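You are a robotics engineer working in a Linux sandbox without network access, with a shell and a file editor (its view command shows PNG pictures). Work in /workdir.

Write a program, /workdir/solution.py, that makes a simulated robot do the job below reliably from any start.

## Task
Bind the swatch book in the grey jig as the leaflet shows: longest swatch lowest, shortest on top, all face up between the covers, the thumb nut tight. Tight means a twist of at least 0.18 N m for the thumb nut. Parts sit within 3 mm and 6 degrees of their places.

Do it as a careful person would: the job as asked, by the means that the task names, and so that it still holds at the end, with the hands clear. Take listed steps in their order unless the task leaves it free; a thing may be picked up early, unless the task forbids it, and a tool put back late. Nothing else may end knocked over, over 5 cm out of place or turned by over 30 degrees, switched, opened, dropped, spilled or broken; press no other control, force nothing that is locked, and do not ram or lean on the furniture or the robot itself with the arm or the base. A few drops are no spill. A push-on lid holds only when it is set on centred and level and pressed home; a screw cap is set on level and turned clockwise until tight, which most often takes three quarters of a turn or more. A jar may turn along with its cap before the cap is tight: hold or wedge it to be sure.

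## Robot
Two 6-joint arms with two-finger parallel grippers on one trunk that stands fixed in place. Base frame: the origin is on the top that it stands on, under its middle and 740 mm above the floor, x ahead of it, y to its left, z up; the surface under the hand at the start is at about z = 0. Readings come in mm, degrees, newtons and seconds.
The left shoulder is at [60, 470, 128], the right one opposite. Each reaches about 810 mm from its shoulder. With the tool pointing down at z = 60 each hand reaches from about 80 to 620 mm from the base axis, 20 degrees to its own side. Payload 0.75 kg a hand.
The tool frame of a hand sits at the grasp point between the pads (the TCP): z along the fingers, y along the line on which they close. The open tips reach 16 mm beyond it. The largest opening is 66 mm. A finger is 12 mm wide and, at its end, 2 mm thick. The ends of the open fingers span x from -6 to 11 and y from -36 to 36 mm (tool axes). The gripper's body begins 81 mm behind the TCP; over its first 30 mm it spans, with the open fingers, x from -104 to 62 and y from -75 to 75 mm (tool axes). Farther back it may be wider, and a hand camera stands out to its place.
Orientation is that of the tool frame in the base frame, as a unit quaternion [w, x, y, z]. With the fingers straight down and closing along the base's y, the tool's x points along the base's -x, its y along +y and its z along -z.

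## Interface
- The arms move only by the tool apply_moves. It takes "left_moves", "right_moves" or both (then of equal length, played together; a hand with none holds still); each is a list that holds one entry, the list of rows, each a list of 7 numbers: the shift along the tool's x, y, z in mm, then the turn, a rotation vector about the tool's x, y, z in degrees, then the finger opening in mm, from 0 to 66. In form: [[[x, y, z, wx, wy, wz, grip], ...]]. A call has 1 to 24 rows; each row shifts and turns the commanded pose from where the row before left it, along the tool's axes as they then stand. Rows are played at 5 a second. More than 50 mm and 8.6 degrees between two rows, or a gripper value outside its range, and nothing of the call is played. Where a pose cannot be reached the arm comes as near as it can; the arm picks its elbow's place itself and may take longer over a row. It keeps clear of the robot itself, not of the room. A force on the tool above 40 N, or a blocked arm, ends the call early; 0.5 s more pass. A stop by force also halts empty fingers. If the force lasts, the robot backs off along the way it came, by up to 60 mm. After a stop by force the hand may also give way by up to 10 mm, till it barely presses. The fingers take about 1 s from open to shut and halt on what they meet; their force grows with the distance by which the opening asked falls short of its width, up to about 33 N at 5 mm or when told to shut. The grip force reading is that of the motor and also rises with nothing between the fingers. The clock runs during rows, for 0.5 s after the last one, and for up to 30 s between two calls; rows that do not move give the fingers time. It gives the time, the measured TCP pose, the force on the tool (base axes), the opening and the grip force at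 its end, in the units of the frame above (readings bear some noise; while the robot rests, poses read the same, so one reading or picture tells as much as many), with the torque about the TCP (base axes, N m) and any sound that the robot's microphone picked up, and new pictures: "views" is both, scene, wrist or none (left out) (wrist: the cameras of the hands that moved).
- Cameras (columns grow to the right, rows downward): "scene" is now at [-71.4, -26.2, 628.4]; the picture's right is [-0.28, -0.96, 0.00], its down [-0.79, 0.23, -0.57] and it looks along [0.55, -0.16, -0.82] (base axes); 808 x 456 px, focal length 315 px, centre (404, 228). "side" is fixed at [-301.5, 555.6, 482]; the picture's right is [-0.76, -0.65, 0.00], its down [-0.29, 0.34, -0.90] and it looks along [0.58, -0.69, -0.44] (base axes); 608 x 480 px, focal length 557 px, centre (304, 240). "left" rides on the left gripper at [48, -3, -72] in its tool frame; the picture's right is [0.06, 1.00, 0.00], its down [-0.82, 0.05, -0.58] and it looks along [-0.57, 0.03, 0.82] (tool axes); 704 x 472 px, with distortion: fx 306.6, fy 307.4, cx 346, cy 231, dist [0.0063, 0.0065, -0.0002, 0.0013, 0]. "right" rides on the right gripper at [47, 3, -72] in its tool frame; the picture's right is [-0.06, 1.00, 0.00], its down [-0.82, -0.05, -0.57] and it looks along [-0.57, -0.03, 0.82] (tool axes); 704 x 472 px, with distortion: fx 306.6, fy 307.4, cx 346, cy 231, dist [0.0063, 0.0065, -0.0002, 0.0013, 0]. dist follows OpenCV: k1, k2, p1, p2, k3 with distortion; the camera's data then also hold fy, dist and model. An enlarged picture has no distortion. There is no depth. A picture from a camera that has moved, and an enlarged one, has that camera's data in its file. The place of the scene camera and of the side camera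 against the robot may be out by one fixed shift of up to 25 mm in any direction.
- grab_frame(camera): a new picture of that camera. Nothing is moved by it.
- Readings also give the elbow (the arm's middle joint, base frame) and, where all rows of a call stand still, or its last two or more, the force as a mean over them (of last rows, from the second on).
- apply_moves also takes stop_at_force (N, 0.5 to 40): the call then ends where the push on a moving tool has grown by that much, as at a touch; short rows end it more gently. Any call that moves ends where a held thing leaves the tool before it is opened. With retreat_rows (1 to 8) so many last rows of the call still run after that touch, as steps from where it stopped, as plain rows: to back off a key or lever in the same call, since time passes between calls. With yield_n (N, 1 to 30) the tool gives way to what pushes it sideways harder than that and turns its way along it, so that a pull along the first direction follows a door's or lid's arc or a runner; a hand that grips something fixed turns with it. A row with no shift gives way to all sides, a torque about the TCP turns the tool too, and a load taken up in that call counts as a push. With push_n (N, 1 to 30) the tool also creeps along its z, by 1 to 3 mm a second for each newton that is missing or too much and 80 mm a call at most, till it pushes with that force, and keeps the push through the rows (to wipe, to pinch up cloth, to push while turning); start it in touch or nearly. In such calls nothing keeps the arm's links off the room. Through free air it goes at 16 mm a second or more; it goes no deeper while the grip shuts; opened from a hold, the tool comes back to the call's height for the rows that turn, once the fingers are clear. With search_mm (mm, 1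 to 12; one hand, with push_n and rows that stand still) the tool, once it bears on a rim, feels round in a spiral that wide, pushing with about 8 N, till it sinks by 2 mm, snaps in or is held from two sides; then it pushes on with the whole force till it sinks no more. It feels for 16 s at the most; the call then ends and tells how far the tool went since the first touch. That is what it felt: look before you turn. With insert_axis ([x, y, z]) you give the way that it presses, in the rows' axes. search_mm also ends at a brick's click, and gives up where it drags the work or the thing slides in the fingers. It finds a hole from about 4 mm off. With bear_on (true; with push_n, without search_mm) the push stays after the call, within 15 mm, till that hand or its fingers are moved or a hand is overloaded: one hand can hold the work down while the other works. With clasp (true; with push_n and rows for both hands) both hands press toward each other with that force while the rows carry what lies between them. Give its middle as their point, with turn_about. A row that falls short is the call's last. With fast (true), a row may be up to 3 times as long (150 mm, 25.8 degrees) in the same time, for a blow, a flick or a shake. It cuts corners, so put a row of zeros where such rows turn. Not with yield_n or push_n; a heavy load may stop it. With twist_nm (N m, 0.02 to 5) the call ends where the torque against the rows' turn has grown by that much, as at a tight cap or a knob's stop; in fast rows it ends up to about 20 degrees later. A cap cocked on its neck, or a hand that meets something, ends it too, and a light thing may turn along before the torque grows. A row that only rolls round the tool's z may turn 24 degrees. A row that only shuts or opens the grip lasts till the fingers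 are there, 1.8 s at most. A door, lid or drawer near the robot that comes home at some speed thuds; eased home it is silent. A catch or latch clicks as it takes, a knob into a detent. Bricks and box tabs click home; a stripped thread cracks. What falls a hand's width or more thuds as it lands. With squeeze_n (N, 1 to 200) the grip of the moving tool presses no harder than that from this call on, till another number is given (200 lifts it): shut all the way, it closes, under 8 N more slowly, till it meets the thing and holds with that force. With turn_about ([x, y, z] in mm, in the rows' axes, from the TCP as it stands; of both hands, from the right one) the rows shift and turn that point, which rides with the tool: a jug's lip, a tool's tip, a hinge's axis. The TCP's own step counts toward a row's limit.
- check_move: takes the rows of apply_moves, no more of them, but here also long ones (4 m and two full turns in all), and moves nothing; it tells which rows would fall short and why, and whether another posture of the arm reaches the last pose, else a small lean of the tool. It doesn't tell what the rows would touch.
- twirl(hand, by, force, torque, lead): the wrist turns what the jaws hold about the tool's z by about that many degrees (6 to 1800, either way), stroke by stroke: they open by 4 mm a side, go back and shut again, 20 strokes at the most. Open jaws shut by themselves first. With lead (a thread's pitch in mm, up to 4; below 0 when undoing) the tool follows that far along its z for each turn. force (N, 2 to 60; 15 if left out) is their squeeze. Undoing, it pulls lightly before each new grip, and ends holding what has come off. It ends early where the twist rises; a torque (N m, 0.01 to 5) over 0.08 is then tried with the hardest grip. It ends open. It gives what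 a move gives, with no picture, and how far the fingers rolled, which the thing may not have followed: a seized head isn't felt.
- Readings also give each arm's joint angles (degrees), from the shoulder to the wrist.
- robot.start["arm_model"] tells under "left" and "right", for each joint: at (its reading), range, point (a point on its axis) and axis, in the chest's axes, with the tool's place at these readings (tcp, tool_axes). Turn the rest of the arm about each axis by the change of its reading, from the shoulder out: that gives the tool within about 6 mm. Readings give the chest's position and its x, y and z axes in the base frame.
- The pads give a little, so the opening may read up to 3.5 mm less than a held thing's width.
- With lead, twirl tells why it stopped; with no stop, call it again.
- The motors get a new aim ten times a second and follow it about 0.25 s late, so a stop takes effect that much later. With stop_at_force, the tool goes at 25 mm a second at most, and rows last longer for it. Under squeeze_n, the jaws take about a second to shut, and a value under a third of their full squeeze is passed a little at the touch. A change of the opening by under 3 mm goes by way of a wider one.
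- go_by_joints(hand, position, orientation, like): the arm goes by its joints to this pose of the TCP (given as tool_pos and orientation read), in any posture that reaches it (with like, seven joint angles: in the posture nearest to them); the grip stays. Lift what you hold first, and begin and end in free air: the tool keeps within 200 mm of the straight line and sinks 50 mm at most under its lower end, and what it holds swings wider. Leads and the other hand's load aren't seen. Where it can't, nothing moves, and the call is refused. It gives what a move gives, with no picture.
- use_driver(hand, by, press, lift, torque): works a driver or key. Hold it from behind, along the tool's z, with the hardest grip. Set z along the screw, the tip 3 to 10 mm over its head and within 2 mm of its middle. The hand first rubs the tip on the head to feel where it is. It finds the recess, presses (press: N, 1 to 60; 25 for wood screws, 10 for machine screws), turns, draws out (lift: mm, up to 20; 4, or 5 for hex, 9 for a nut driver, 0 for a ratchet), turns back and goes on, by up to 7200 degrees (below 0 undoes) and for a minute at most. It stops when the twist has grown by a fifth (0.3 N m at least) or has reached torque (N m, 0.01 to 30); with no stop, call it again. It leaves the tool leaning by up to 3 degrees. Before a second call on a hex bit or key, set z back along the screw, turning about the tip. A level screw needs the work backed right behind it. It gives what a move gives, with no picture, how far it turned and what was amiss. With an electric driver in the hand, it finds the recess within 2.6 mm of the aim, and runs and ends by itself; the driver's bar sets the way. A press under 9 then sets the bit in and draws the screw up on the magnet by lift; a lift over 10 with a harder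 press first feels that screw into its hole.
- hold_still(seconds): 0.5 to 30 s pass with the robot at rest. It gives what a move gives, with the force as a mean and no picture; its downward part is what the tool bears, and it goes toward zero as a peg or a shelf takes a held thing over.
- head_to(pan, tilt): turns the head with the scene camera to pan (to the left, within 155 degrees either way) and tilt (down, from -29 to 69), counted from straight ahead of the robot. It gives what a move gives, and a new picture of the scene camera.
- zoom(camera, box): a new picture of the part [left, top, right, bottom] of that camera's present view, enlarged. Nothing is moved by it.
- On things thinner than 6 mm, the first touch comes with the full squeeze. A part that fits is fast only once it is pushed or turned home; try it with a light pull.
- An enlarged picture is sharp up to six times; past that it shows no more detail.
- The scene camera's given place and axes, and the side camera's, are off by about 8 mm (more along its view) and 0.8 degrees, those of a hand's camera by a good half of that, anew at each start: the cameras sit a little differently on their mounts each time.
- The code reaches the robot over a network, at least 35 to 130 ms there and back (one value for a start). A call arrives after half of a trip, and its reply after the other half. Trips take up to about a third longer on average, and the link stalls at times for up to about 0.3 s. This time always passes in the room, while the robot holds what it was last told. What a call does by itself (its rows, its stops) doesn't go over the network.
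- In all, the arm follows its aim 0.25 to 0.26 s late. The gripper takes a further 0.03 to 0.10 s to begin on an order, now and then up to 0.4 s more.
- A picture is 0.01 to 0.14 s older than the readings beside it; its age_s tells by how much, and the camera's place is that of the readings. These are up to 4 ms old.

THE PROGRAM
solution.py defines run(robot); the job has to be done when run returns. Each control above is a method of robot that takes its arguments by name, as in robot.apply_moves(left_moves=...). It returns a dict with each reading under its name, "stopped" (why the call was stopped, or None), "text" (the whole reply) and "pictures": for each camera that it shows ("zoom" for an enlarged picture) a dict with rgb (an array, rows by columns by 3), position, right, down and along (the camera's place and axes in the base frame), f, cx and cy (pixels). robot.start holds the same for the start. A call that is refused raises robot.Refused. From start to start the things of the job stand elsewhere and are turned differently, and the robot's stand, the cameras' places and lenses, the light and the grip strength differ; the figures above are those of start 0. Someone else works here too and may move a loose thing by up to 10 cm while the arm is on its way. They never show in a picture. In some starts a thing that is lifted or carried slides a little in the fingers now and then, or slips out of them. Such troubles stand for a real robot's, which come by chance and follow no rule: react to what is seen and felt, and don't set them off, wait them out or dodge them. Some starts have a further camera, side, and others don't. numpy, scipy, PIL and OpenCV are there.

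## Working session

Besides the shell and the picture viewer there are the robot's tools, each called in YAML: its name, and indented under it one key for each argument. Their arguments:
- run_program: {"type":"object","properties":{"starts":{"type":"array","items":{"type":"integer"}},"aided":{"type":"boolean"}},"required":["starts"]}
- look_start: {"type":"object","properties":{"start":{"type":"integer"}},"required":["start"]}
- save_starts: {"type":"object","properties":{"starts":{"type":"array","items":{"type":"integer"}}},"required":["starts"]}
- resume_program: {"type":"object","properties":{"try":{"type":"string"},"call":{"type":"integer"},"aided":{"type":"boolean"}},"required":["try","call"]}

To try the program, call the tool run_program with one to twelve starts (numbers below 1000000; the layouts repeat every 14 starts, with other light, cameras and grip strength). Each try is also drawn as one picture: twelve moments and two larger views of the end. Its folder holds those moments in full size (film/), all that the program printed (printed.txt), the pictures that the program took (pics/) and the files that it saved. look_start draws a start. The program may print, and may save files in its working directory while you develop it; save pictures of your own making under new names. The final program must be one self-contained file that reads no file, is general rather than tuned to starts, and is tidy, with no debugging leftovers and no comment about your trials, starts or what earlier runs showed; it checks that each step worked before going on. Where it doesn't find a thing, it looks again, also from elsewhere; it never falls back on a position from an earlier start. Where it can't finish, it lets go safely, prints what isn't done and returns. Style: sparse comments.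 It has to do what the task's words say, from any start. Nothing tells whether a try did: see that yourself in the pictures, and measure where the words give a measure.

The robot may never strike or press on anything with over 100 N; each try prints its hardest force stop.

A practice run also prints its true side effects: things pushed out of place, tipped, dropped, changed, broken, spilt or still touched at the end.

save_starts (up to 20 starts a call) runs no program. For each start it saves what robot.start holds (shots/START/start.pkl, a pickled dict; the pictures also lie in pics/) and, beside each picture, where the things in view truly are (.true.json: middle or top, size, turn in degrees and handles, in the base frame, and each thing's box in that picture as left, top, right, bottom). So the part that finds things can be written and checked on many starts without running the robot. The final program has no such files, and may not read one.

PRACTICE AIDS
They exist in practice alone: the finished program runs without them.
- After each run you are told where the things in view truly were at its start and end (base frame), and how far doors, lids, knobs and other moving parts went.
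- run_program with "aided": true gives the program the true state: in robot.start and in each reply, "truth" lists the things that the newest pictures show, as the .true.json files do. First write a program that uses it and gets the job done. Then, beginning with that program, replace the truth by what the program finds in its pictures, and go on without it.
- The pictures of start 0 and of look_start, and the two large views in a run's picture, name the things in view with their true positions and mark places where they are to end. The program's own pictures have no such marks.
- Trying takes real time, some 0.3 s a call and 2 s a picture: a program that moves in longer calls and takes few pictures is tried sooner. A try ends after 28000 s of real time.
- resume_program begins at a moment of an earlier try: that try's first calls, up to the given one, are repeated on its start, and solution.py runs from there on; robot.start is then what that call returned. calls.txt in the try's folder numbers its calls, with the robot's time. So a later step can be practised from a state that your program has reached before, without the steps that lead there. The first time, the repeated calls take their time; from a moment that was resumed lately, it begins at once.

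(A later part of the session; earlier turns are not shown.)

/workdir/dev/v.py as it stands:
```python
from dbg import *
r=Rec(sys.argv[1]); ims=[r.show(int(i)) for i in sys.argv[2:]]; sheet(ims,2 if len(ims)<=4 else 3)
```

```bash
cd /workdir; for s in 25 16 20; do echo == $s; grep "BOOK\|^finish\|^screw\|pinch" runs/037_start$s/log.txt | grep -v "#\|^pinch" | sed 's/True .* \([^ ]*\) rot/True \1 rot/' | cut -c1-190; done; sed -n 444,470p runs/037_start20/log.txt | cut -c1-180
```

```text
== 25
   BOOK x -0.4 post [-0.4 -0.5] yaws [-0.8  1.2 -2.3 -0.7 -0.8 -1.  -2.6 -2.9  0.3 -0.1] mid [ 0.6 -1.9  2.2  0.3  0.3  0.4  1.5  1.4 -0.6 -0.4]
    sink square_up/pinch True 0.4,0.5,0.0 rot [ 0.1 -0.5  0. ] F [0.4, -0.7, 1.4] elbow 84
    mv square_up/pinch miss [-3.2  0.8  0.1] F [-5.8, 4.9, 1.9] w 53.6 
    sink square_up/pinch True 0.1,0.5,0.0 rot [ 0.4 -0.  -0.4] F [-7.3, 8.4, 1.7] elbow 83
   BOOK x 0.1 post [-0.5 -0.8] yaws [-0.6 -0.4 -0.6 -0.1 -0.  -0.2 -1.7 -1.6  1.   0.4] mid [-0.  -0.3 -0.1 -0.7 -0.8 -0.6  0.5  0.2 -1.3 -1. ]
screw ['left'] call 627 t 896
finish [] call 692 t 1031
   BOOK x -1.2 post [-1.5 -0.1] yaws [-4.4 -3.9 -3.9 -3.1 -3.  -3.  -3.  -2.4 -0.  -0.1] mid [ 5.9  4.9  4.5  3.1  2.8  2.4  2.1  1.4 -0.1 -0. ]
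    sink square_up/pinch True -0.3,0.6,-0.3 rot [-0.1  0.7 -0.2] F [0.1, 0.1, 1.5] elbow 85
    mv square_up/pinch miss [-4.   0.4 -1.7] F [-6.8, 9.1, 0.4] w 53.1 
    sink square_up/pinch True 0.0,0.4,0.0 rot [ 0.3  0.6 -0.1] F [-6.8, 9.1, 0.4] elbow 83
   BOOK x -0.8 post [-1.2 -0.2] yaws [-0.2 -0.2 -0.2  0.6  0.5  0.6  0.7  1.2  3.8  3.2] mid [ 0.   0.   0.1 -0.8 -0.7 -0.7 -0.7 -1.  -2.3 -1.5]
    sink square_up/pinch True 0.2,0.4,0.2 rot [-0.1  0.2 -0. ] F [-0.6, -0.9, 1.9] elbow 84
    mv square_up/pinch miss [-3.9 -0.1 -0.1] F [-5.8, 7.2, 1.0] w 53.4 
    sink square_up/pinch True -0.0,-0.1,-0.0 rot [0.1 0.5 0.2] F [-5.8, 7.2, 1.0] elbow 83
   BOOK x -1.0 post [-1.2 -0.1] yaws [0.2 0.2 0.1 0.9 0.8 0.9 1.  1.5 4.1 3.6] mid [-0.4 -0.4 -0.3 -1.1 -0.9 -0.9 -0.8 -1.1 -2.3 -1.6]
    sink square_up/pinch True 0.2,0.0,-0.6 rot [ 0.   0.6 -0.3] F [-0.2, -0.4, 1.8] elbow 83
    mv square_up/pinch miss [-3.6 -1.1 -1. ] F [-2.2, 1.6, -5.1] w 53.5 
    sink square_up/pinch True 0.3,0.1,0.4 rot [ 0.3  0.6 -0.1] F [-2.9, 0.6, -4.6] elbow 83
   BOOK x -0.3 post [-0.7 -0.2] yaws [-0.1 -0.1 -0.2  0.5  0.5  0.6  0.6  1.2  3.8  3.1] mid [ 0.   0.   0.  -0.7 -0.6 -0.6 -0.6 -0.9 -2.2 -1.4]
    sink square_up/pinch True 0.3,0.3,0.5 rot [ 0. -0.  0.] F [0.8, -0.7, 2.9] elbow 72
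    mv square_up/pinch miss [-2.9 -0.5 -0.3] F [0.7, -3.0, 0.2] w 53.3 
    sink square_up/pinch True -0.1,0.2,0.0 rot [0.4 0.4 0.3] F [0.6, -4.5, -0.7] elbow 72
   BOOK x 0.2 post [-0.5  0.2] yaws [-1.5 -1.5 -1.5 -1.  -0.9 -1.1 -1.  -0.5 -0.  -0. ] mid [2.2 2.1 2.  1.3 1.1 1.1 1.  0.6 0.3 0.3]
    sink square_up/pinch True -0.1,0.4,0.5 rot [-0.4  0.5  0.1] F [-1.0, 0.5, 1.3] elbow 84
    mv square_up/pinch miss [-3.6  0.5  0.3] F [-3.1, 6.3, 2.4] w 53.5 
    sink square_up/pinch True -0.1,-0.3,-0.0 rot [-0.1  0.1  0. ] F [-4.8, 6.8, 3.1] elbow 84
   BOOK x -0.0 post [-0.5 -0.1] yaws [0.2 0.2 0.2 0.7 0.7 0.7 0.7 1.1 1.7 1.6] mid [-0.4 -0.4 -0.4 -0.8 -0.8 -0.7 -0.6 -0.8 -1.  -0.7]
screw ['left'] call 777 t 1151
   BOOK x -0.6 post [-0.7  0.7] yaws [-1.8 -1.8 -1.8 -1.4 -1.3 -1.5 -1.4 -1.  -0.  -0. ] mid [3.1 3.  2.8 2.1 1.9 1.9 1.7 1.3 0.7 0.7]
    sink square_up/pinch True 0.1,-0.1,-0.1 rot [-0.2  0.5 -0. ] F [-0.2, -0.7, 2.3] elbow 85
    mv square_up/pinch miss [-3.2  0.1 -0.2] F [-5.0, 7.7, 1.0] w 53.6 
    sink square_up/pinch True 0.0,0.2,-0.0 rot [ 0.2  0.5 -0.1] F [-5.0, 7.7, 1.0] elbow 83
   BOOK x -0.8 post [-0.8 -0.2] yaws [-0.1 -0.1 -0.1  0.3  0.4  0.2  0.3  0.7  1.6  1.6] mid [-0.1 -0.1 -0.1 -0.5 -0.6 -0.4 -0.4 -0.7 -1.1 -0.9]
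    sink square_up/pinch True 0.1,-0.5,-0.1 rot [-0.3  0.6 -0. ] F [0.2, -1.0, 2.2] elbow 84
    mv square_up/pinch miss [-3.3 -0.5 -0.2] F [-6.0, 7.5, 0.1] w 53.2 
    sink square_up/pinch True -0.0,-0.5,-0.0 rot [0.1 0.7 0.1] F [-6.0, 7.5, 0.1] elbow 83
   BOOK x -0.8 post [-0.8 -0.2] yaws [-0.   0.   0.   0.4  0.5  0.4  0.4  0.9  1.7  1.7] mid [-0.2 -0.2 -0.2 -0.6 -0.7 -0.5 -0.5 -0.8 -1.1 -0.9]
    sink square_up/pinch True 0.4,0.4,0.6 rot [-0.6  0.6  0.1] F [-0.6, 0.3, 2.3] elbow 84
    mv square_up/pinch miss [-3.   0.3  0.4] F [-4.7, 5.5, 2.3] w 53.5 
    sink square_up/pinch True 0.0,0.3,-0.0 rot [0.4 0.7 0.2] F [-4.7, 5.5, 2.3] elbow 83
   BOOK x 0.4 post [-0.1 -0.2] yaws [-0.3 -0.3 -0.2  0.2  0.2  0.1  0.1  0.6  1.5  1.5] mid [ 0.1  0.1  0.  -0.4 -0.5 -0.4 -0.4 -0.6 -1.  -0.8]
== 16
   BOOK x 0.1 post [ 0.4 -0.1] yaws [-0.3 -1.5 -1.  -0.2  0.4 -1.5 -0.2 -0.2 -1.8 -0.4] mid [ 0.4  1.9  1.1  0.1 -0.4  1.2  0.1  0.1  0.9  0.1]
    sink square_up/pinch True -0.0,0.4,0.9 rot [-0.5  0.4  0. ] F [0.4, -0.1, 1.5] elbow 84
    mv square_up/pinch miss [-1.6  0.2  0.8] F [-4.9, 6.0, 1.2] w 53.4 
    sink square_up/pinch True -0.0,0.3,-0.0 rot [ 0.2  0.4 -0.4] F [-4.9, 6.0, 1.2] elbow 82
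   BOOK x 1.3 post [1.  0.4] yaws [-0.3 -0.4 -0.2  0.2  0.3 -0.8  0.5  0.5 -0.8  0.6] mid [0.9 0.9 0.7 0.2 0.1 1.1 0.1 0.1 0.8 0.2]
screw ['left'] call 596 t 829
finish [] call 673 t 978
   BOOK x -0.1 post [0.4 0. ] yaws [-1.8 -1.8 -1.7 -1.3 -1.1 -1.7 -0.6  0.   0.5  1.9] mid [ 2.4  2.3  2.   1.4  1.1  1.4  0.5  0.  -0.3 -0.8]
    sink square_up/pinch True -0.6,0.3,0.0 rot [0.3 0.5 0.2] F [0.3, -1.7, 1.4] elbow 83
    mv square_up/pinch miss [-3.3  0.3 -0. ] F [-4.5, 4.2, 3.8] w 53.4 
    sink square_up/pinch True -0.0,0.3,-0.0 rot [0.3 0.6 0. ] F [-4.5, 4.2, 3.8] elbow 83
   BOOK x 0.2 post [ 0.4 -0.4] yaws [-0.7 -0.9 -0.8 -0.4 -0.3 -1.   0.2  1.   1.4  2.7] mid [ 0.6  0.7  0.6  0.1 -0.1  0.5 -0.5 -1.  -1.1 -1.5]
    sink square_up/pinch True 0.3,-0.5,1.0 rot [-0.6  0.5  0. ] F [-0.4, 0.4, 1.4] elbow 71
    mv square_up/pinch miss [-1.8 -1.9  0. ] F [-5.4, 4.0, 2.6] w 53.3 
    sink square_up/pinch True -0.6,-1.1,0.1 rot [0.  0.5 0.5] F [-3.1, 0.6, 3.7] elbow 71
   BOOK x -0.1 post [0.5 0.3] yaws [-1.7 -1.9 -1.8 -1.4 -1.3 -2.  -0.7 -0.2  0.6  0.6] mid [2.7 2.7 2.4 1.8 1.5 2.  0.9 0.4 0.  0.1]
    sink square_up/pinch True 0.6,0.9,0.6 rot [-0.1  0.3  0. ] F [0.8, 0.3, 1.5] elbow 84
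    mv square_up/pinch miss [-2.7  1.1 -0.1] F [-4.7, 7.2, 1.4] w 53.5 
    sink square_up/pinch True -0.2,0.2,0.0 rot [0.3 0.6 0.3] F [-6.0, 7.9, 1.0] elbow 83
   BOOK x 0.3 post [ 0.7 -0.1] yaws [-0.5 -0.6 -0.6 -0.2 -0.1 -0.8  0.4  1.2  1.6  1.7] mid [ 0.6  0.7  0.6  0.2 -0.   0.6 -0.4 -0.9 -0.9 -0.8]
screw ['left'] call 723 t 1047
   BOOK x -0.4 post [0.4 0.5] yaws [-0.1 -0.2 -0.2  0.2  0.4 -0.4  0.8  1.7  2.2  2.2] mid [ 0.6  0.8  0.7  0.3  0.2  0.9 -0.1 -0.6 -0.7 -0.4]
    sink square_up/pinch True 0.1,0.4,0.4 rot [-0.2  0.5  0.2] F [-0.3, 1.0, 1.4] elbow 83
    mv square_up/pinch miss [-2.1  0.3  0.5] F [-6.9, 9.7, 3.2] w 53.5 
    sink square_up/pinch True -0.0,0.4,-0.0 rot [0.4 0.6 0. ] F [-6.9, 9.7, 3.2] elbow 82
   BOOK x 0.1 post [ 0.8 -0. ] yaws [-0.6 -0.7 -0.7 -0.3 -0.1 -1.   0.2  1.   1.6  1.7] mid [ 0.8  0.9  0.7  0.3  0.1  0.8 -0.2 -0.7 -0.9 -0.7]
== 20
   BOOK x 0.5 post [0.5 0.9] yaws [ 2.3  2.7  2.5  2.2  2.7  2.8 -0.6  0.9  1.4  0.6] mid [-2.2 -2.6 -2.  -1.5 -1.7 -1.5  1.3  0.3  0.1  0.6]
    sink square_up/pinch True 0.3,0.6,-0.1 rot [-0.2 -0.2  0.1] F [-0.8, -1.2, 2.3] elbow 83
    mv square_up/pinch miss [-1.4  0.8  0.2] F [-4.3, 6.0, 0.5] w 53.4 
    sink square_up/pinch True 0.1,0.4,-0.1 rot [0.3 0.4 0.4] F [-3.5, 4.4, 0.0] elbow 82
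   BOOK x 2.0 post [1.4 0.6] yaws [-0.4 -0.3 -0.3 -0.3  0.1  0.4 -1.2  0.4  0.8 -0.2] mid [1.2 1.  1.  1.  0.5 0.3 1.5 0.4 0.2 0.7]
    sink square_up/pinch True -0.0,0.9,0.3 rot [-0.5  0.  -0.1] F [-0.4, 0.2, 1.0] elbow 77
    mv square_up/pinch miss [-1.6  0.8 -0.2] F [-4.2, 7.1, 0.8] w 53.4 
    sink square_up/pinch True 0.2,0.2,0.2 rot [0.3 0.2 0.3] F [-4.5, 8.3, 0.9] elbow 75
   BOOK x 1.9 post [1.8 0.2] yaws [-0.9 -0.8 -0.8 -0.7 -0.4 -0.5 -0.6 -0.6 -0.1 -0.1] mid [1.4 1.2 1.  0.9 0.6 0.6 0.6 0.6 0.2 0.2]
screw ['left'] call 596 t 851
finish [] call 689 t 1011
   BOOK x 0.9 post [0.5 0.2] yaws [-3.  -3.3 -3.2 -3.2 -2.8 -2.8 -2.  -1.2 -0.7 -0.7] mid [4.4 4.4 4.  3.7 2.9 2.6 1.8 1.  0.6 0.6]
    sink square_up/pinch True -0.1,0.1,-2.5 rot [-0.8  0.2  0.2] F [1.0, -0.7, 0.2] elbow 85
    mv square_up/pinch miss [-1.   1.2 -1.9] F [-3.2, 7.7, -0.9] w 53.5 
    sink square_up/pinch True 0.1,0.3,-0.2 rot [0.1 0.2 0.2] F [-3.3, 8.3, -0.1] elbow 83
   BOOK x 0.9 post [0.6 0.3] yaws [-1.6 -1.8 -2.  -2.  -1.6 -1.6 -1.1 -0.3  0.1  0.1] mid [2.5 2.6 2.6 2.4 1.8 1.7 1.1 0.5 0.2 0.3]
    sink square_up/pinch True -0.3,0.3,1.0 rot [-0.3  0.   0.2] F [-0.7, 0.3, 1.4] elbow 84
    mv square_up/pinch miss [-1.7  0.1  0.7] F [-6.2, 8.5, 3.1] w 53.8 
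    sink square_up/pinch True -0.0,0.2,-0.0 rot [ 0.1  0.2 -0.2] F [-6.2, 8.5, 3.1] elbow 82
   BOOK x 2.2 post [ 1.8 -0.1] yaws [-0.3 -0.4 -0.5 -0.5 -0.1 -0.1  0.3  1.   1.6  1.6] mid [ 0.3  0.5  0.5  0.4  0.1  0.  -0.3 -0.7 -0.9 -0.7]
recover [] call 594 t 847
screw ['left'] call 596 t 851
  #220 add/screw thumb nut [376.5  48.9  84.   -0.    0.   -2.3] d [ 0.  0. -0.  0.  0.  0.] sup [0.91, 1.0]
take_hold ['left'] call 598 t 852
  #221 screw/take_hold thumb nut [378.   50.1  84.4   0.   -0.   98.6] d [-0.   0.  -0.   0.  -0.  -0.2] sup [0.93, 0.99]
    sink screw/take_hold True 0.4,-2.4,8.5 0.6,0.6,5.8 0.6,0.4,4.2 0.5,0.2,2.3 0.5,0.3,2.2 -0.4,-0.4,2.2 0.3,-0.2,2.3 0.4,0.5,-1.2 rot [-0.2 -0.1 -0.1] F [2.6, -3.6, 0.5] elbow 61
   NUT [-0.1  1.8 85.5] in tool [ 2.  -0.1  5.2] w 24.9 ff 30.8
  TWIST 0.1 [[-0.22, -0.02, 0.02]]
take_hold ['left'] call 611 t 873
  #222 screw/take_hold thumb nut [379.3  50.1  83.8  -0.    0.  110.8] d [-0.1  0.   0.1  0.  -0.   0.2] sup [0.82, 0.95]
    sink screw/take_hold True -0.2,0.6,6.8 1.6,-1.0,5.6 0.6,-0.2,2.9 -0.1,0.5,-0.4 rot [0.2 0.5 0.2] F [-0.3, 0.4, 0.9] elbow 59
   NUT [ 1.3  1.8 84.9] in tool [ 1.3 -0.6  3.6] w 24.4 ff 31.2
  TWIST 0.1 [[-0.07, 0.03, 0.09]]
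take_hold ['left'] call 620 t 891
  #223 screw/take_hold thumb nut [379.9  49.3  83.   -0.   -0.  103.7] d [-0.1 -0.   0.2  0.  -0.   0.2] sup [0.89, 0.98]
    sink screw/take_hold True 1.1,-1.2,8.2 -0.1,-0.4,4.5 -0.2,0.0,2.9 0.1,-0.1,0.7 rot [-0.1  0.2  0. ] F [-0.4, -1.2, 1.5] elbow 59
   NUT [ 1.8  1.  84.1] in tool [ 0.1 -0.8  5.9] w 24.6 ff 30.9
  TWIST 0.1 [[-0.09, 0.15, 0.08]]
take_hold ['left'] call 630 t 909
  #224 screw/take_hold thumb nut [380.3  49.5  81.9   0.    0.   96.1] d [ 0.1  0.  -0.1  0.  -0.   0. ] sup [0.95, 0.95]
    sink screw/take_hold True 0.6,0.9,7.7 0.7,-0.4,5.9 -0.3,0.4,4.5 0.3,-0.7,4.4 0.2,-0.5,0.7 rot [-0.7 -0.4  0.1] F [4.4, -6.2, 0.9] elbow 61
   NUT [ 2.2  1.2 83. ] in tool [-0.2 -2.   6.9] w 24.4 ff 31.1
  TWIST 0.1 [[-0.23, 0.04, 0.06]]
take_hold ['left'] call 640 t 926
  #225 screw/take_hold thumb nut [378.7  49.9  80.8   0.    0.  108. ] d [ 0.1 -0.  -0.1  0.  -0.   0.3] sup [0.88, 0.98]
    sink screw/take_hold True -1.1,0.5,1.8 -0.5,-1.5,2.2 0.1,-1.9,2.2 0.1,-0.9,0.9 rot [-0.4 -0.8  0.1] F [3.1, -4.8, 1.4] elbow 61
   NUT [ 0.6  1.6 81.9] in tool [-0.2 -1.   7. ] w 24.8 ff 31.2
```

```bash
cd /workdir/dev; python3 v.py 037_start20 217 218 219 216
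```

```text
(no output)
```

View /workdir/pics/m.png

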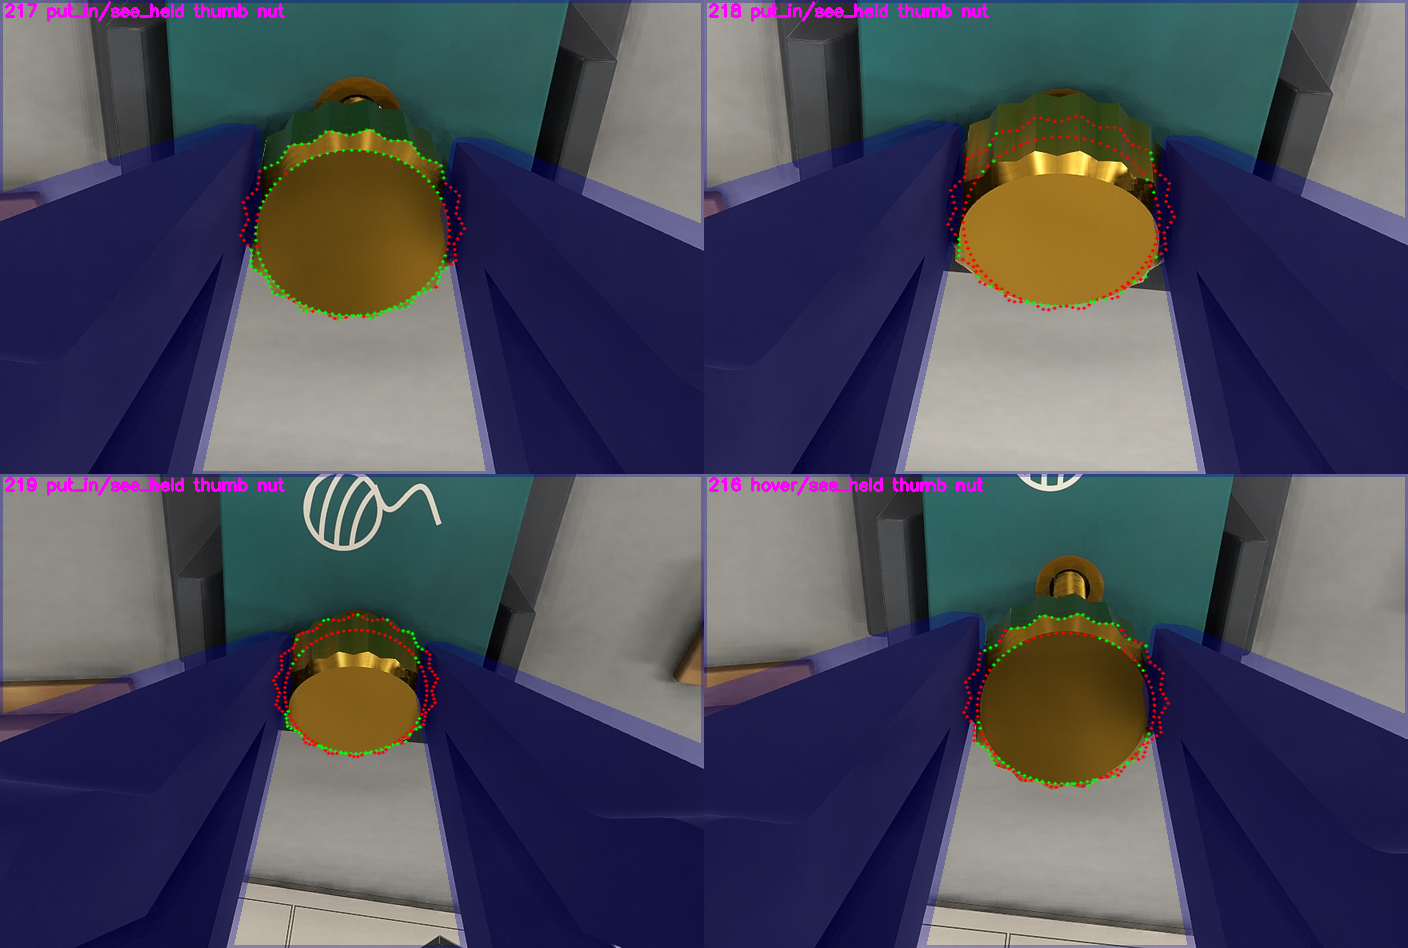

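```bash
cd /workdir/dev; wc -l src/*.py; cat build.py; cat src/g_job.py
```

```text
   72 src/a_geom.py
  205 src/b_vision.py
  177 src/c_things.py
  207 src/d_arm.py
  113 src/e_survey.py
  120 src/f_hand.py
  451 src/g_job.py
 1345 total
import glob,sys
src=''.join(open(f).read() for f in sorted(glob.glob('/workdir/dev/src/*.py')))
open('/workdir/dev/S.py','w').write(src)
if len(sys.argv)>1:
    open('/workdir/solution.py','w').write(src+('' if sys.argv[1]=='final' else ''.join('\n\n'+open(f).read() for f in sys.argv[1:])))


class Binder:
    CRUISE = 105
    AIMS = [(0, 0), (0, 0), (0, 2), (0, -2), (2, 0), (-2, 0)]
    VANTAGES = [(0, 0, 52), (-110, 0, 48), (90, 0, 56)]
    LOOKOUTS = [(0, 0, 0), (15, 0, 25), (-15, 10, -10)]

    def __init__(self, robot):
        self.robot = robot
        self.hands = [Hand(robot, 'left'), Hand(robot, 'right')]
        self.jig = self.plan = self.cards = self.nut = self.fitter = None
        self.camera_lift = self.surveys = 0
        self.post = np.zeros(2)
        self.height = RAIL_TOP

    def survey(self):
        """Maps the table from the head, each time with the head and the arms placed differently."""
        forward, pan, tilt = self.VANTAGES[self.surveys % len(self.VANTAGES)]
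        self.surveys += 1
        for hand in self.hands:
            hand.park(forward)
        scene = Shot(self.robot.head_to(pan=pan, tilt=tilt)['pictures']['scene'])
        shots = []
        for xs in ((40, 370), (300, 660)):
            for ys in ((-640, 30), (-30, 640)):
                uv = scene.pixels(np.eye(4), block(xs, ys, [RAIL_TOP]))
                box = np.r_[np.maximum(uv.min(0), 0), np.minimum(uv.max(0), scene.rgb.shape[1::-1])]
                shots.append(Shot(self.robot.zoom(camera='scene', box=[int(v) for v in box])['pictures']['zoom']))
        if self.jig is None:
            fit = Plan(shots).find_jig()
            if fit is None:
                raise Trouble('the jig is not to be seen')
            self.jig, self.camera_lift = shift(*fit.pose[:2, 3], 0, yaw_of(fit.pose)), -fit.pose[2, 3]
        for shot in shots:
            shot.pose[2, 3] += self.camera_lift
        self.plan = Plan(shots)
        self.cards = [(length, pose) for length, pose in self.plan.find_cards() if not over(self.jig, pose)]
        if self.height > RAIL_TOP:
            self.cards += [(length, pose) for length, pose in Plan(shots, self.height).find_cards()
                           if over(self.jig, pose) and norm((pose - self.jig)[:2, 3]) > 12]
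        if self.nut is None:
            self.nut = next(iter(self.plan.find_nuts()), None)

    def prepare(self):
        for hand in self.hands:
            hand.calibrate()
        self.jig = None
        self.survey()
        for hand in self.hands:
            self.call_on(hand)
            hand.jig = self.jig
            hand.travel(hand.within_reach(self.jig @ shift(-120, 0, 130) @ DOWN))
            hand.see_jig([20, 20, 10, 2.5, 2.5, 3])
            hand.offset = shift(*(hand.jig[:3, 3] - self.jig[:3, 3]))
            hand.pitch = next((pitch for pitch, least in ((0, 42), (10, 42), (20, 28))
                               if self.ease_at_jig(hand, CARDS[1], pitch) > least), None)

    def call_on(self, hand):
        for other in self.hands:
            if other is not hand:
                other.park()

    def nearest(self):
        return max(self.hands, key=lambda hand: hand.side * self.jig[1, 3])

    def whereabouts(self, part, missed):
        """The likeliest place of a part on the map, leaving places where it was missed for last."""
        if part is BACK:
            places = self.plan.find_back_cover()
        elif part is NUT:
            places = [pose for pose in self.plan.find_nuts() if self.nut is None or norm((pose - self.nut)[:2, 3]) < 300]
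        else:
            places = [pose for length, pose in sorted(self.cards, key=lambda card: abs(card[0] - part.length))
                      if abs(length - part.length) < 18]
        if not places:
            raise Trouble('the %s is not to be seen' % part.name)
        return min(places, key=lambda pose: sum(norm((pose - miss)[:2, 3]) < 15 for miss in missed))

    def facing(self, hand, part, pose):
        """The nut is round: the hand takes it so that its body points away from the back of the table."""
        if part is not NUT:
            return pose
        return shift(*pose[:3, 3], hand.side * np.interp(pose[0, 3], [250, 420], [-60, 70]))

    def tool_at(self, hand, part, pose, pitch, slide=0):
        return self.facing(hand, part, hand.offset @ pose) @ part.grasp(pitch, slide)

    def ease_at(self, hand, tool):
        return hand.ease(tool, shift(z=80) @ tool)

    def ease_at_jig(self, hand, part, pitch):
        return hand.ease(*(hand.jig @ shift(z=z) @ part.grasp(pitch) for z in (RAIL_TOP, POST_TOP + 25)))

    def way_for(self, part, pose, failed):
        """The hand to take a part with, its pitch and its slide, and whether it can fit the part held that way."""
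        ways = []
        for way in product(self.hands, (0, 10, 20, 30, -15), part.slides):
            hand, pitch, slide = way
            tool = self.tool_at(hand, part, pose, pitch, slide)
            ease = self.ease_at(hand, tool)
            direct = hand.pitch is not None and 0 <= pitch <= 20 and not slide and ease > 24
            onward = self.ease_at_jig(hand, part, pitch) if direct else 0
            direct, ease = onward > 24, min(ease, onward) if onward > 24 else ease
            merit = 100 * direct + min(ease, 42) + 0.05 * ease - 0.5 * abs(pitch) - 0.15 * abs(slide)
            if ease:
                ways.append((merit - 60 * failed.count(way) - 200 * fouls(hand.offset @ self.jig, tool), way, direct, tool))
        for _, way, direct, tool in sorted(ways, key=lambda way: -way[0]):
            self.call_on(way[0])
            if not way[0].meets_itself(tool):
                return way, direct
        raise Trouble('the %s is out of reach' % part.name)

    def look_for(self, hand, part, place, looks):
        """The part's pose as the hand's camera shows it, from another side on each new look."""
        guess = self.facing(hand, part, hand.offset @ place)
        hand.travel(hand.within_reach(levelled(guess) @ shift(*self.LOOKOUTS[looks % len(self.LOOKOUTS)]) @ part.lookout))
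        fit = hand.see(part, guess, [18, 18, 5 if part is NUT else 10, 2.5, 2.5, 4], wider=[22, 22, 18, 10, 8, 6])
        if part is NUT:
            return fit.pose
        if not part.is_whole_in(fit):
            raise Trouble('this is not the %s' % part.name)
        return hand.align(fit.pose, levelled(fit.pose)) if tilt_of(fit.pose) < 4 else fit.pose

    def set_aside(self, hand):
        """Lays the held part on the bare table where the hand nearer the jig can take it. Returns that place."""
        part, taker = hand.part, self.nearest()
        with suppress(Trouble):
            hand.see_held([2, 2, 2, 2, 3, 1.5])
        hand.check_hold()
        for spot in self.plan.bare_spots(part)[:600]:
            tool = self.facing(hand, part, hand.offset @ spot) @ inv(hand.held)
            if min(self.ease_at(hand, tool), self.ease_at(taker, self.tool_at(taker, part, spot, taker.pitch))) > 35:
                break
        else:
            raise Trouble('there is no room to lay the %s down' % part.name)
        hand.travel(shift(z=70) @ tool)
        hand.goto(shift(z=20) @ tool, within=4)
        hand.sink(shift(z=0 if part is NUT else 1.5) @ tool, within=3, press=7)
        hand.let_go()
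        hand.rise(self.CRUISE)
        return spot

    def carrying(self, hand, x, y, bottom):
        """The tool's pose that holds the part level with its underside at this height."""
        return hand.jig @ shift(x, y, bottom + hand.part.thickness) @ inv(hand.held)

    def carried(self, hand):
        """Where the middle of the underside of the held part's hole is, in the jig's frame."""
        return act(inv(hand.jig) @ hand.pose @ hand.held, [0, 0, -hand.part.thickness])

    def threaded(self, hand):
        *aside, bottom = self.carried(hand)
        if hand.part is NUT:
            return norm(aside - self.post) < 3.5 and bottom < POST_TOP - 3
        return norm(aside - self.post) < 7 and bottom < (WALL_TOP - 3 if hand.part is BACK else POST_TOP - 2.5)

    def bring_down(self, hand, place, bottom, **options):
        hole = act(hand.held, [0, 0, -hand.part.thickness])
        return hand.sink(self.carrying(hand, *place, bottom), hole, **options)

    def nudge(self, hand, forward):
        hand.move(shift(*forward * hand.jig[:3, 0]) @ hand.pose, step=8, learn=False)

    def see_post(self, hand, shot):
        fit = locate(shot, hand.jig @ shift(*self.post / 2, POST_TOP), tip_shape, [2.5, 2, 0, 0, 0, 0],
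                     gaps=(1.5, 1, 0.7, 0.5), count=400)
        x, y = (inv(hand.jig) @ fit.pose)[:2, 3]
        if fit.support() > 0.7 and fit.outline.seen.mean() > 0.45 and -4.5 < x < 3.5 and abs(y) < 3:
            self.post = np.array([x, y])

    def sight(self, hand, part, pitch, back=0):
        """Measures the jig and the post with the empty hand in the very pose in which it will hold the part over them:
        the part hides both, and the arm's errors repeat. Returns the picture."""
        perch = shift(-back, 0, POST_TOP + 10 + part.thickness) @ part.grasp(pitch)
        hand.lean = hand.jig_lean
        hand.rise(self.CRUISE - 10)
        for _ in range(3):
            hand.travel(hand.jig @ perch, within=3)
            shot = hand.see_jig([6, 6, 6, 1.5, 1.5, 1.5])
            if hand.miss(hand.jig @ perch) < 6:
                break
        self.see_post(hand, shot)
        return shot

    def hover(self, hand, place):
        """Measures the part in the fingers and holds it level, just over its place."""
        hand.lean = hand.jig_lean
        for _ in range(3):
            hand.travel(self.carrying(hand, *place, POST_TOP + 18), within=4)
            self.fitter = hand
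            hand.see_held([3, 1, 2, 2, 3, 1])
            if hand.miss(self.carrying(hand, *place, POST_TOP + 18)) < 5:
                break
        self.bring_down(hand, place, POST_TOP + 4, within=0.6)

    def put_in(self, hand):
        """Brings the held part down over the post's tip, or the back cover between the walls."""
        part = hand.part
        for aim in self.AIMS:
            place = np.add((-2.5, 0) if part is BACK else self.post, aim)
            self.hover(hand, place)
            for bottom in {BACK: [WALL_TOP - 9], NUT: [POST_TOP - 7]}.get(part, [POST_TOP - 3, POST_TOP - 8]):
                self.bring_down(hand, place, bottom, within=3, press=5 if part is NUT else 8)
                if hand.see_held([1, 0.5, 2.5, 1, 4, 1]) > 2:  # a card that meets the tip swivels in the fingers
                    break
            if part is NUT and not self.threaded(hand):
                hand.feel()
                hand.see_held([1, 0.5, 2.5, 1, 4, 1])
            if self.threaded(hand):
                return
            hand.goto(shift(z=12) @ hand.pose, within=6)
        raise Trouble('the %s does not go in' % part.name)

    def lower(self, hand):
        """Takes the held card down between the walls until the fingertips almost touch the pile, and lets go."""
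        card = hand.part
        for back in (1.5, 3) if card is BACK else (0.3, 1.5, -0.3, 2.5):
            overhang = -act(inv(hand.held), TIPS)[:, 2].min() - card.thickness
            floor = self.height + (2 if card is BACK else np.clip(overhang + 1, 1.5, 3 if card is FRONT else 5))
            self.bring_down(hand, [-back, 0], floor, within=1.5, press=7)
            with suppress(Trouble):  # the card's head may lie in deep shadow
                hand.see_held([1, 0.5, 2.5, 1, 4, 1])
            if self.carried(hand)[2] < min(floor + 3, WALL_TOP - 0.5):
                break
            hand.move(self.carrying(hand, -back, 0, self.carried(hand)[2] + 4), step=8, learn=False)
        if card is BACK:  # its tail only drops behind the rail's end stop once its head is at the wall
            self.nudge(hand, 4 - self.carried(hand)[0])
        hand.let_go()

    def inspect(self, hand, card):
        """The card's pose in the jig, or None if it is not there."""
        for back in (80, 0) if card is BACK else (0, 45):
            shot = self.sight(hand, card, hand.pitch, back)
            with suppress(Trouble):
                fit = hand.see(card, hand.jig @ shift(z=self.height + card.thickness), [1.5, 1.5, 3, 1, 2, 1.5], shot,
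                               wider=[7, 7, 18, 5, 9, 12])
                pose = inv(hand.jig) @ fit.pose
                return pose if pose[2, 3] - card.thickness > self.height - 2.3 else None
        return None

    def settle(self, hand, card):
        """Lowers the card onto the pile and takes it again until it lies flat and square. False if it is not there."""
        for tries in range(4):
            if hand.part:
                self.lower(hand)
            pose = self.inspect(hand, card)
            if pose is None:
                return False
            gap, aside = pose[2, 3] - card.thickness - self.height, act(pose, [-60, 0, 0])[1]
            rides = card is BACK and untwist(pose)[4] > 0.3 + 0.3 * tries
            if max(norm(pose[:2, 3]), abs(aside)) < 2.4 + 0.4 * tries and gap < 2 and tilt_of(pose) < 2 and not rides:
                self.height += card.thickness + 0.17
                return True
            hand.seize(card, hand.jig @ pose, hand.pitch)
            if self.threaded(hand):
                hand.move(self.carrying(hand, -0.3, 0, min(self.carried(hand)[2] + 10, POST_TOP - 8)), step=8)
            else:
                hand.rise(self.CRUISE + 10)
                self.put_in(hand)
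        raise Trouble('the %s does not lie square' % card.name)

    def see_book(self, hand):
        """The pose of each card of the pile in the jig's frame."""
        hand.lean = hand.jig_lean
        hand.rise(self.CRUISE)
        hand.travel(hand.within_reach(hand.jig @ shift(-135, 0, 125) @ DOWN))
        shot = hand.see_jig([4, 4, 4, 1, 1, 1])
        shot.hide(hand.jig @ shift(z=TOPS[-1] + NUT.thickness), NUT.solid)
        cover = FRONT.find(shot, hand.jig @ shift(z=TOPS[-1]), [2, 1.5, 1.5, 0.5, 1, 25])
        post = hand.jig @ shift(*(inv(hand.jig) @ cover.pose)[:2, 3])
        fits = [locate(shot, post, stair_shape(layer), [2 * (layer == 0), 0.2, 0.3, 0, 0, 3], gaps=(2, 1.4, 1, 0.7), count=200)
                for layer in range(len(CARDS) - 1)]
        if cover.support(SIDES, TAIL_END) < 0.6 or np.mean([fit.support() for fit in fits]) < 0.7:
            raise Trouble('the book does not show in the jig')
        return [inv(hand.jig) @ fit.pose for fit in (*fits, cover)]

    def pinch(self, hand, poses, layer):
        """Squeezes a card of the pile in line with its neighbours, and pushes them home along the jig's middle."""
        x, z = max(HEAD + 10 - CARDS[layer:layer + 3][-1].length, -100), max(TOPS[layer] - 6, RAIL_TOP + 2)
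        grasp = shift(x, 0, z) @ twist([0, 0, 0, 0, -hand.pitch, 0]) @ DOWN @ shift(*-TIPS.mean(0))
        yaws = [yaw_of(pose) for card, pose in zip(CARDS[layer:], poses[layer:]) if HEAD - card.length < x + 6]
        pile = shift(*poses[layer][:2, 3], 0, (min(yaws) + max(yaws)) / 2)
        hand.goto(hand.jig @ pile @ shift(z=TOPS[-1] + 12 - z) @ grasp, within=3)
        with suppress(Trouble):
            hand.see_jig([4, 4, 4, 0.4, 0.4, 0.4])
        if hand.sink(hand.jig @ pile @ grasp, TIPS.mean(0), within=1.5, press=7):
            hand.set_grip(0)
            hand.move(hand.jig @ shift(3) @ grasp, step=8, learn=False)
            along, _, height = act(inv(hand.jig) @ hand.pose, TIPS.mean(0))
            hand.sink(hand.jig @ shift(along - x, 0, height - z) @ grasp, TIPS.mean(0), within=0.7)
            hand.let_go()
        hand.rise(self.CRUISE)

    def square_up(self):
        """Lines the cards up with the jig, from the lowest up. Returns whether any was turned against the others."""
        hand, turned = self.nearest(), False
        self.call_on(hand)
        for squeezes in range(8):
            poses = self.see_book(hand)
            offs = [max(abs((pose @ card.middle)[1, 3]), 0.4 * abs(yaw_of(pose))) for card, pose in zip(CARDS, poses)]
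            offs[0] = max(offs[0], 1.2 - poses[0][0, 3])
            askew = np.flatnonzero(np.array(offs) > 1.2 + 0.15 * squeezes)
            if not len(askew):
                return turned
            self.pinch(hand, poses, askew[0])
            turned |= askew[0] > 0
        raise Trouble('the book does not lie square in the jig')

    def take_hold(self, hand, nut, firm):
        """Lets the nut go, turns the hand back and grips anew, deeper if firm. Returns the nut's pose."""
        hand.part = None
        hand.set_grip(46)
        grasp, pads = shift(*nut[:3, 3], yaw_of(hand.pose @ DOWN)) @ NUT.grasp(below=1.5 * firm), (0, 0, 10)
        if hand.pose[2, 3] < grasp[2, 3] - 3:
            hand.goto(shift(z=8) @ grasp)
        hand.roll(100 * firm - hand.roll_left(-1))
        nut = hand.see(NUT, shift(*nut[:3, 3], yaw_of(hand.pose @ DOWN)), [2, 2, 3], wider=[6, 6, 6]).pose
        grasp = nut @ NUT.grasp(below=3 * firm)
        for _ in range(3):
            if hand.miss(grasp) > 3.5 + firm or hand.pose[2, 3] < grasp[2, 3] - 2:
                hand.goto(shift(z=8) @ grasp)
            hand.sink(grasp, pads, within=1.2)
            if norm((act(hand.pose, pads) - act(grasp, pads))[:2]) < 1.6 and hand.pose[2, 3] > grasp[2, 3] - 2:
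                break
        hand.set_grip(0)
        if not hand.holds(NUT):
            raise Trouble('the fingers missed the thumb nut')
        return nut

    def screw(self, hand):
        """Runs the nut down stroke by stroke and tightens it till the twist has twice stopped the hand.
        False if the nut is not on the post."""
        def resists(angle, step, twist_nm):
            return not hand.roll(angle, step, twist_nm=twist_nm) and 'torque' in hand.reply['stopped']

        if hand.part:
            nut = hand.pose @ hand.held
            resists(min(hand.roll_left(1), 90), 14, 0.1)
        else:
            nut = hand.jig @ shift(*self.post, self.height + 3 + NUT.thickness)
            hand.travel(nut @ shift(z=30) @ NUT.grasp())
            try:
                nut = hand.see(NUT, nut, [5, 5, 5]).pose
            except Trouble:
                return False
        levels, seats, stops, home = [0.28, 0.28, 0.26, 0.24, 0.22, 0.21], 0, 0, None
        for _ in range(20):
            nut = self.take_hold(hand, nut, seats > 0)
            along, _, top = (inv(hand.jig) @ nut)[:3, 3]
            home = along if home is None else home
            if along < home - 2.5:  # the strokes have walked the book out of the jig
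                self.nudge(hand, home - along)
                nut = shift(*(home - along) * hand.jig[:3, 0]) @ nut
            if seats < (1 if top - NUT.thickness < self.height + 3 else 3):
                seats = seats + 1 if resists(hand.roll_left(1), 14, 0.1) else 0
                continue
            stops += resists(60, 3, levels.pop(0))
            if stops == 2 or not levels:
                break
        hand.let_go()
        hand.rise(self.CRUISE + 15)
        if not stops:
            raise Trouble('the thumb nut does not get tight')
        return True

    def recover(self):
        """Frees the hands after a mishap. Returns the place where a held part was laid down, if any."""
        place = None
        for hand in self.hands:
            with suppress(Trouble):
                if hand.part and hand.holds(hand.part) and not self.threaded(hand):
                    hand.rise(self.CRUISE)
                    place, self.fitter = self.set_aside(hand), None
            hand.let_go()
            with suppress(Trouble):
                hand.rise(self.CRUISE)
        return place

    def add(self, part):
        """Finds a part and fits it, starting afresh after whatever goes wrong."""
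        self.fitter, place, missed, failed, stale = None, None, [], [], False
        for _ in range(10):
            try:
                if self.fitter is None:
                    if place is None:
                        if stale:
                            self.survey()
                        place = self.whereabouts(part, missed)
                    missed.append(place)
                    (hand, pitch, slide), direct = self.way_for(part, place, failed)
                    if direct:
                        self.sight(hand, part, pitch)
                    pose = self.look_for(hand, part, place, len(missed) - 1)
                    missed.pop()
                    failed.append((hand, pitch, slide))
                    hand.seize(part, pose, pitch, slide)
                    failed.pop()
                    self.cards = [card for card in self.cards if card[1] is not place]
                    hand.rise(self.CRUISE)
                    if not direct:
                        place = self.set_aside(hand)
                        continue
                    self.put_in(hand)
                if self.screw(self.fitter) if part is NUT else self.settle(self.fitter, part):
                    return
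                self.fitter = None
                raise Trouble('the %s is not in the jig' % part.name)
            except Trouble as trouble:
                print('Trying again:', trouble)
                place, stale = self.recover(), True
        raise Trouble('the %s could not be fitted' % part.name)

    def finish(self):
        """Tightening twists the book; turning single cards back can in turn ease the nut."""
        if self.square_up():
            if not self.screw(self.nearest()):
                raise Trouble('the thumb nut does not show on the book')
            self.square_up()

    def persist(self, step):
        for left in (2, 1, 0):
            try:
                return step()
            except Trouble as trouble:
                if not left:
                    raise
                print('Trying again:', trouble)
                self.recover()


def run(robot):
    binder = Binder(robot)
    undone = CARDS + [NUT]
    try:
        binder.persist(binder.prepare)
        while undone:
            if undone[0] is NUT:
                binder.persist(binder.square_up)
            binder.add(undone[0])
            undone.pop(0)
        binder.persist(binder.finish)
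        print('The swatch book is bound.')
    except (Trouble, robot.Refused) as trouble:
        print('Not done: %s. Still to be fitted: %s.' % (trouble, ', '.join(part.name for part in undone) or 'nothing'))
    try:
        binder.recover()
        for hand in binder.hands:
            hand.park()
    except (Trouble, robot.Refused) as trouble:
        print('Could not withdraw:', trouble)
```

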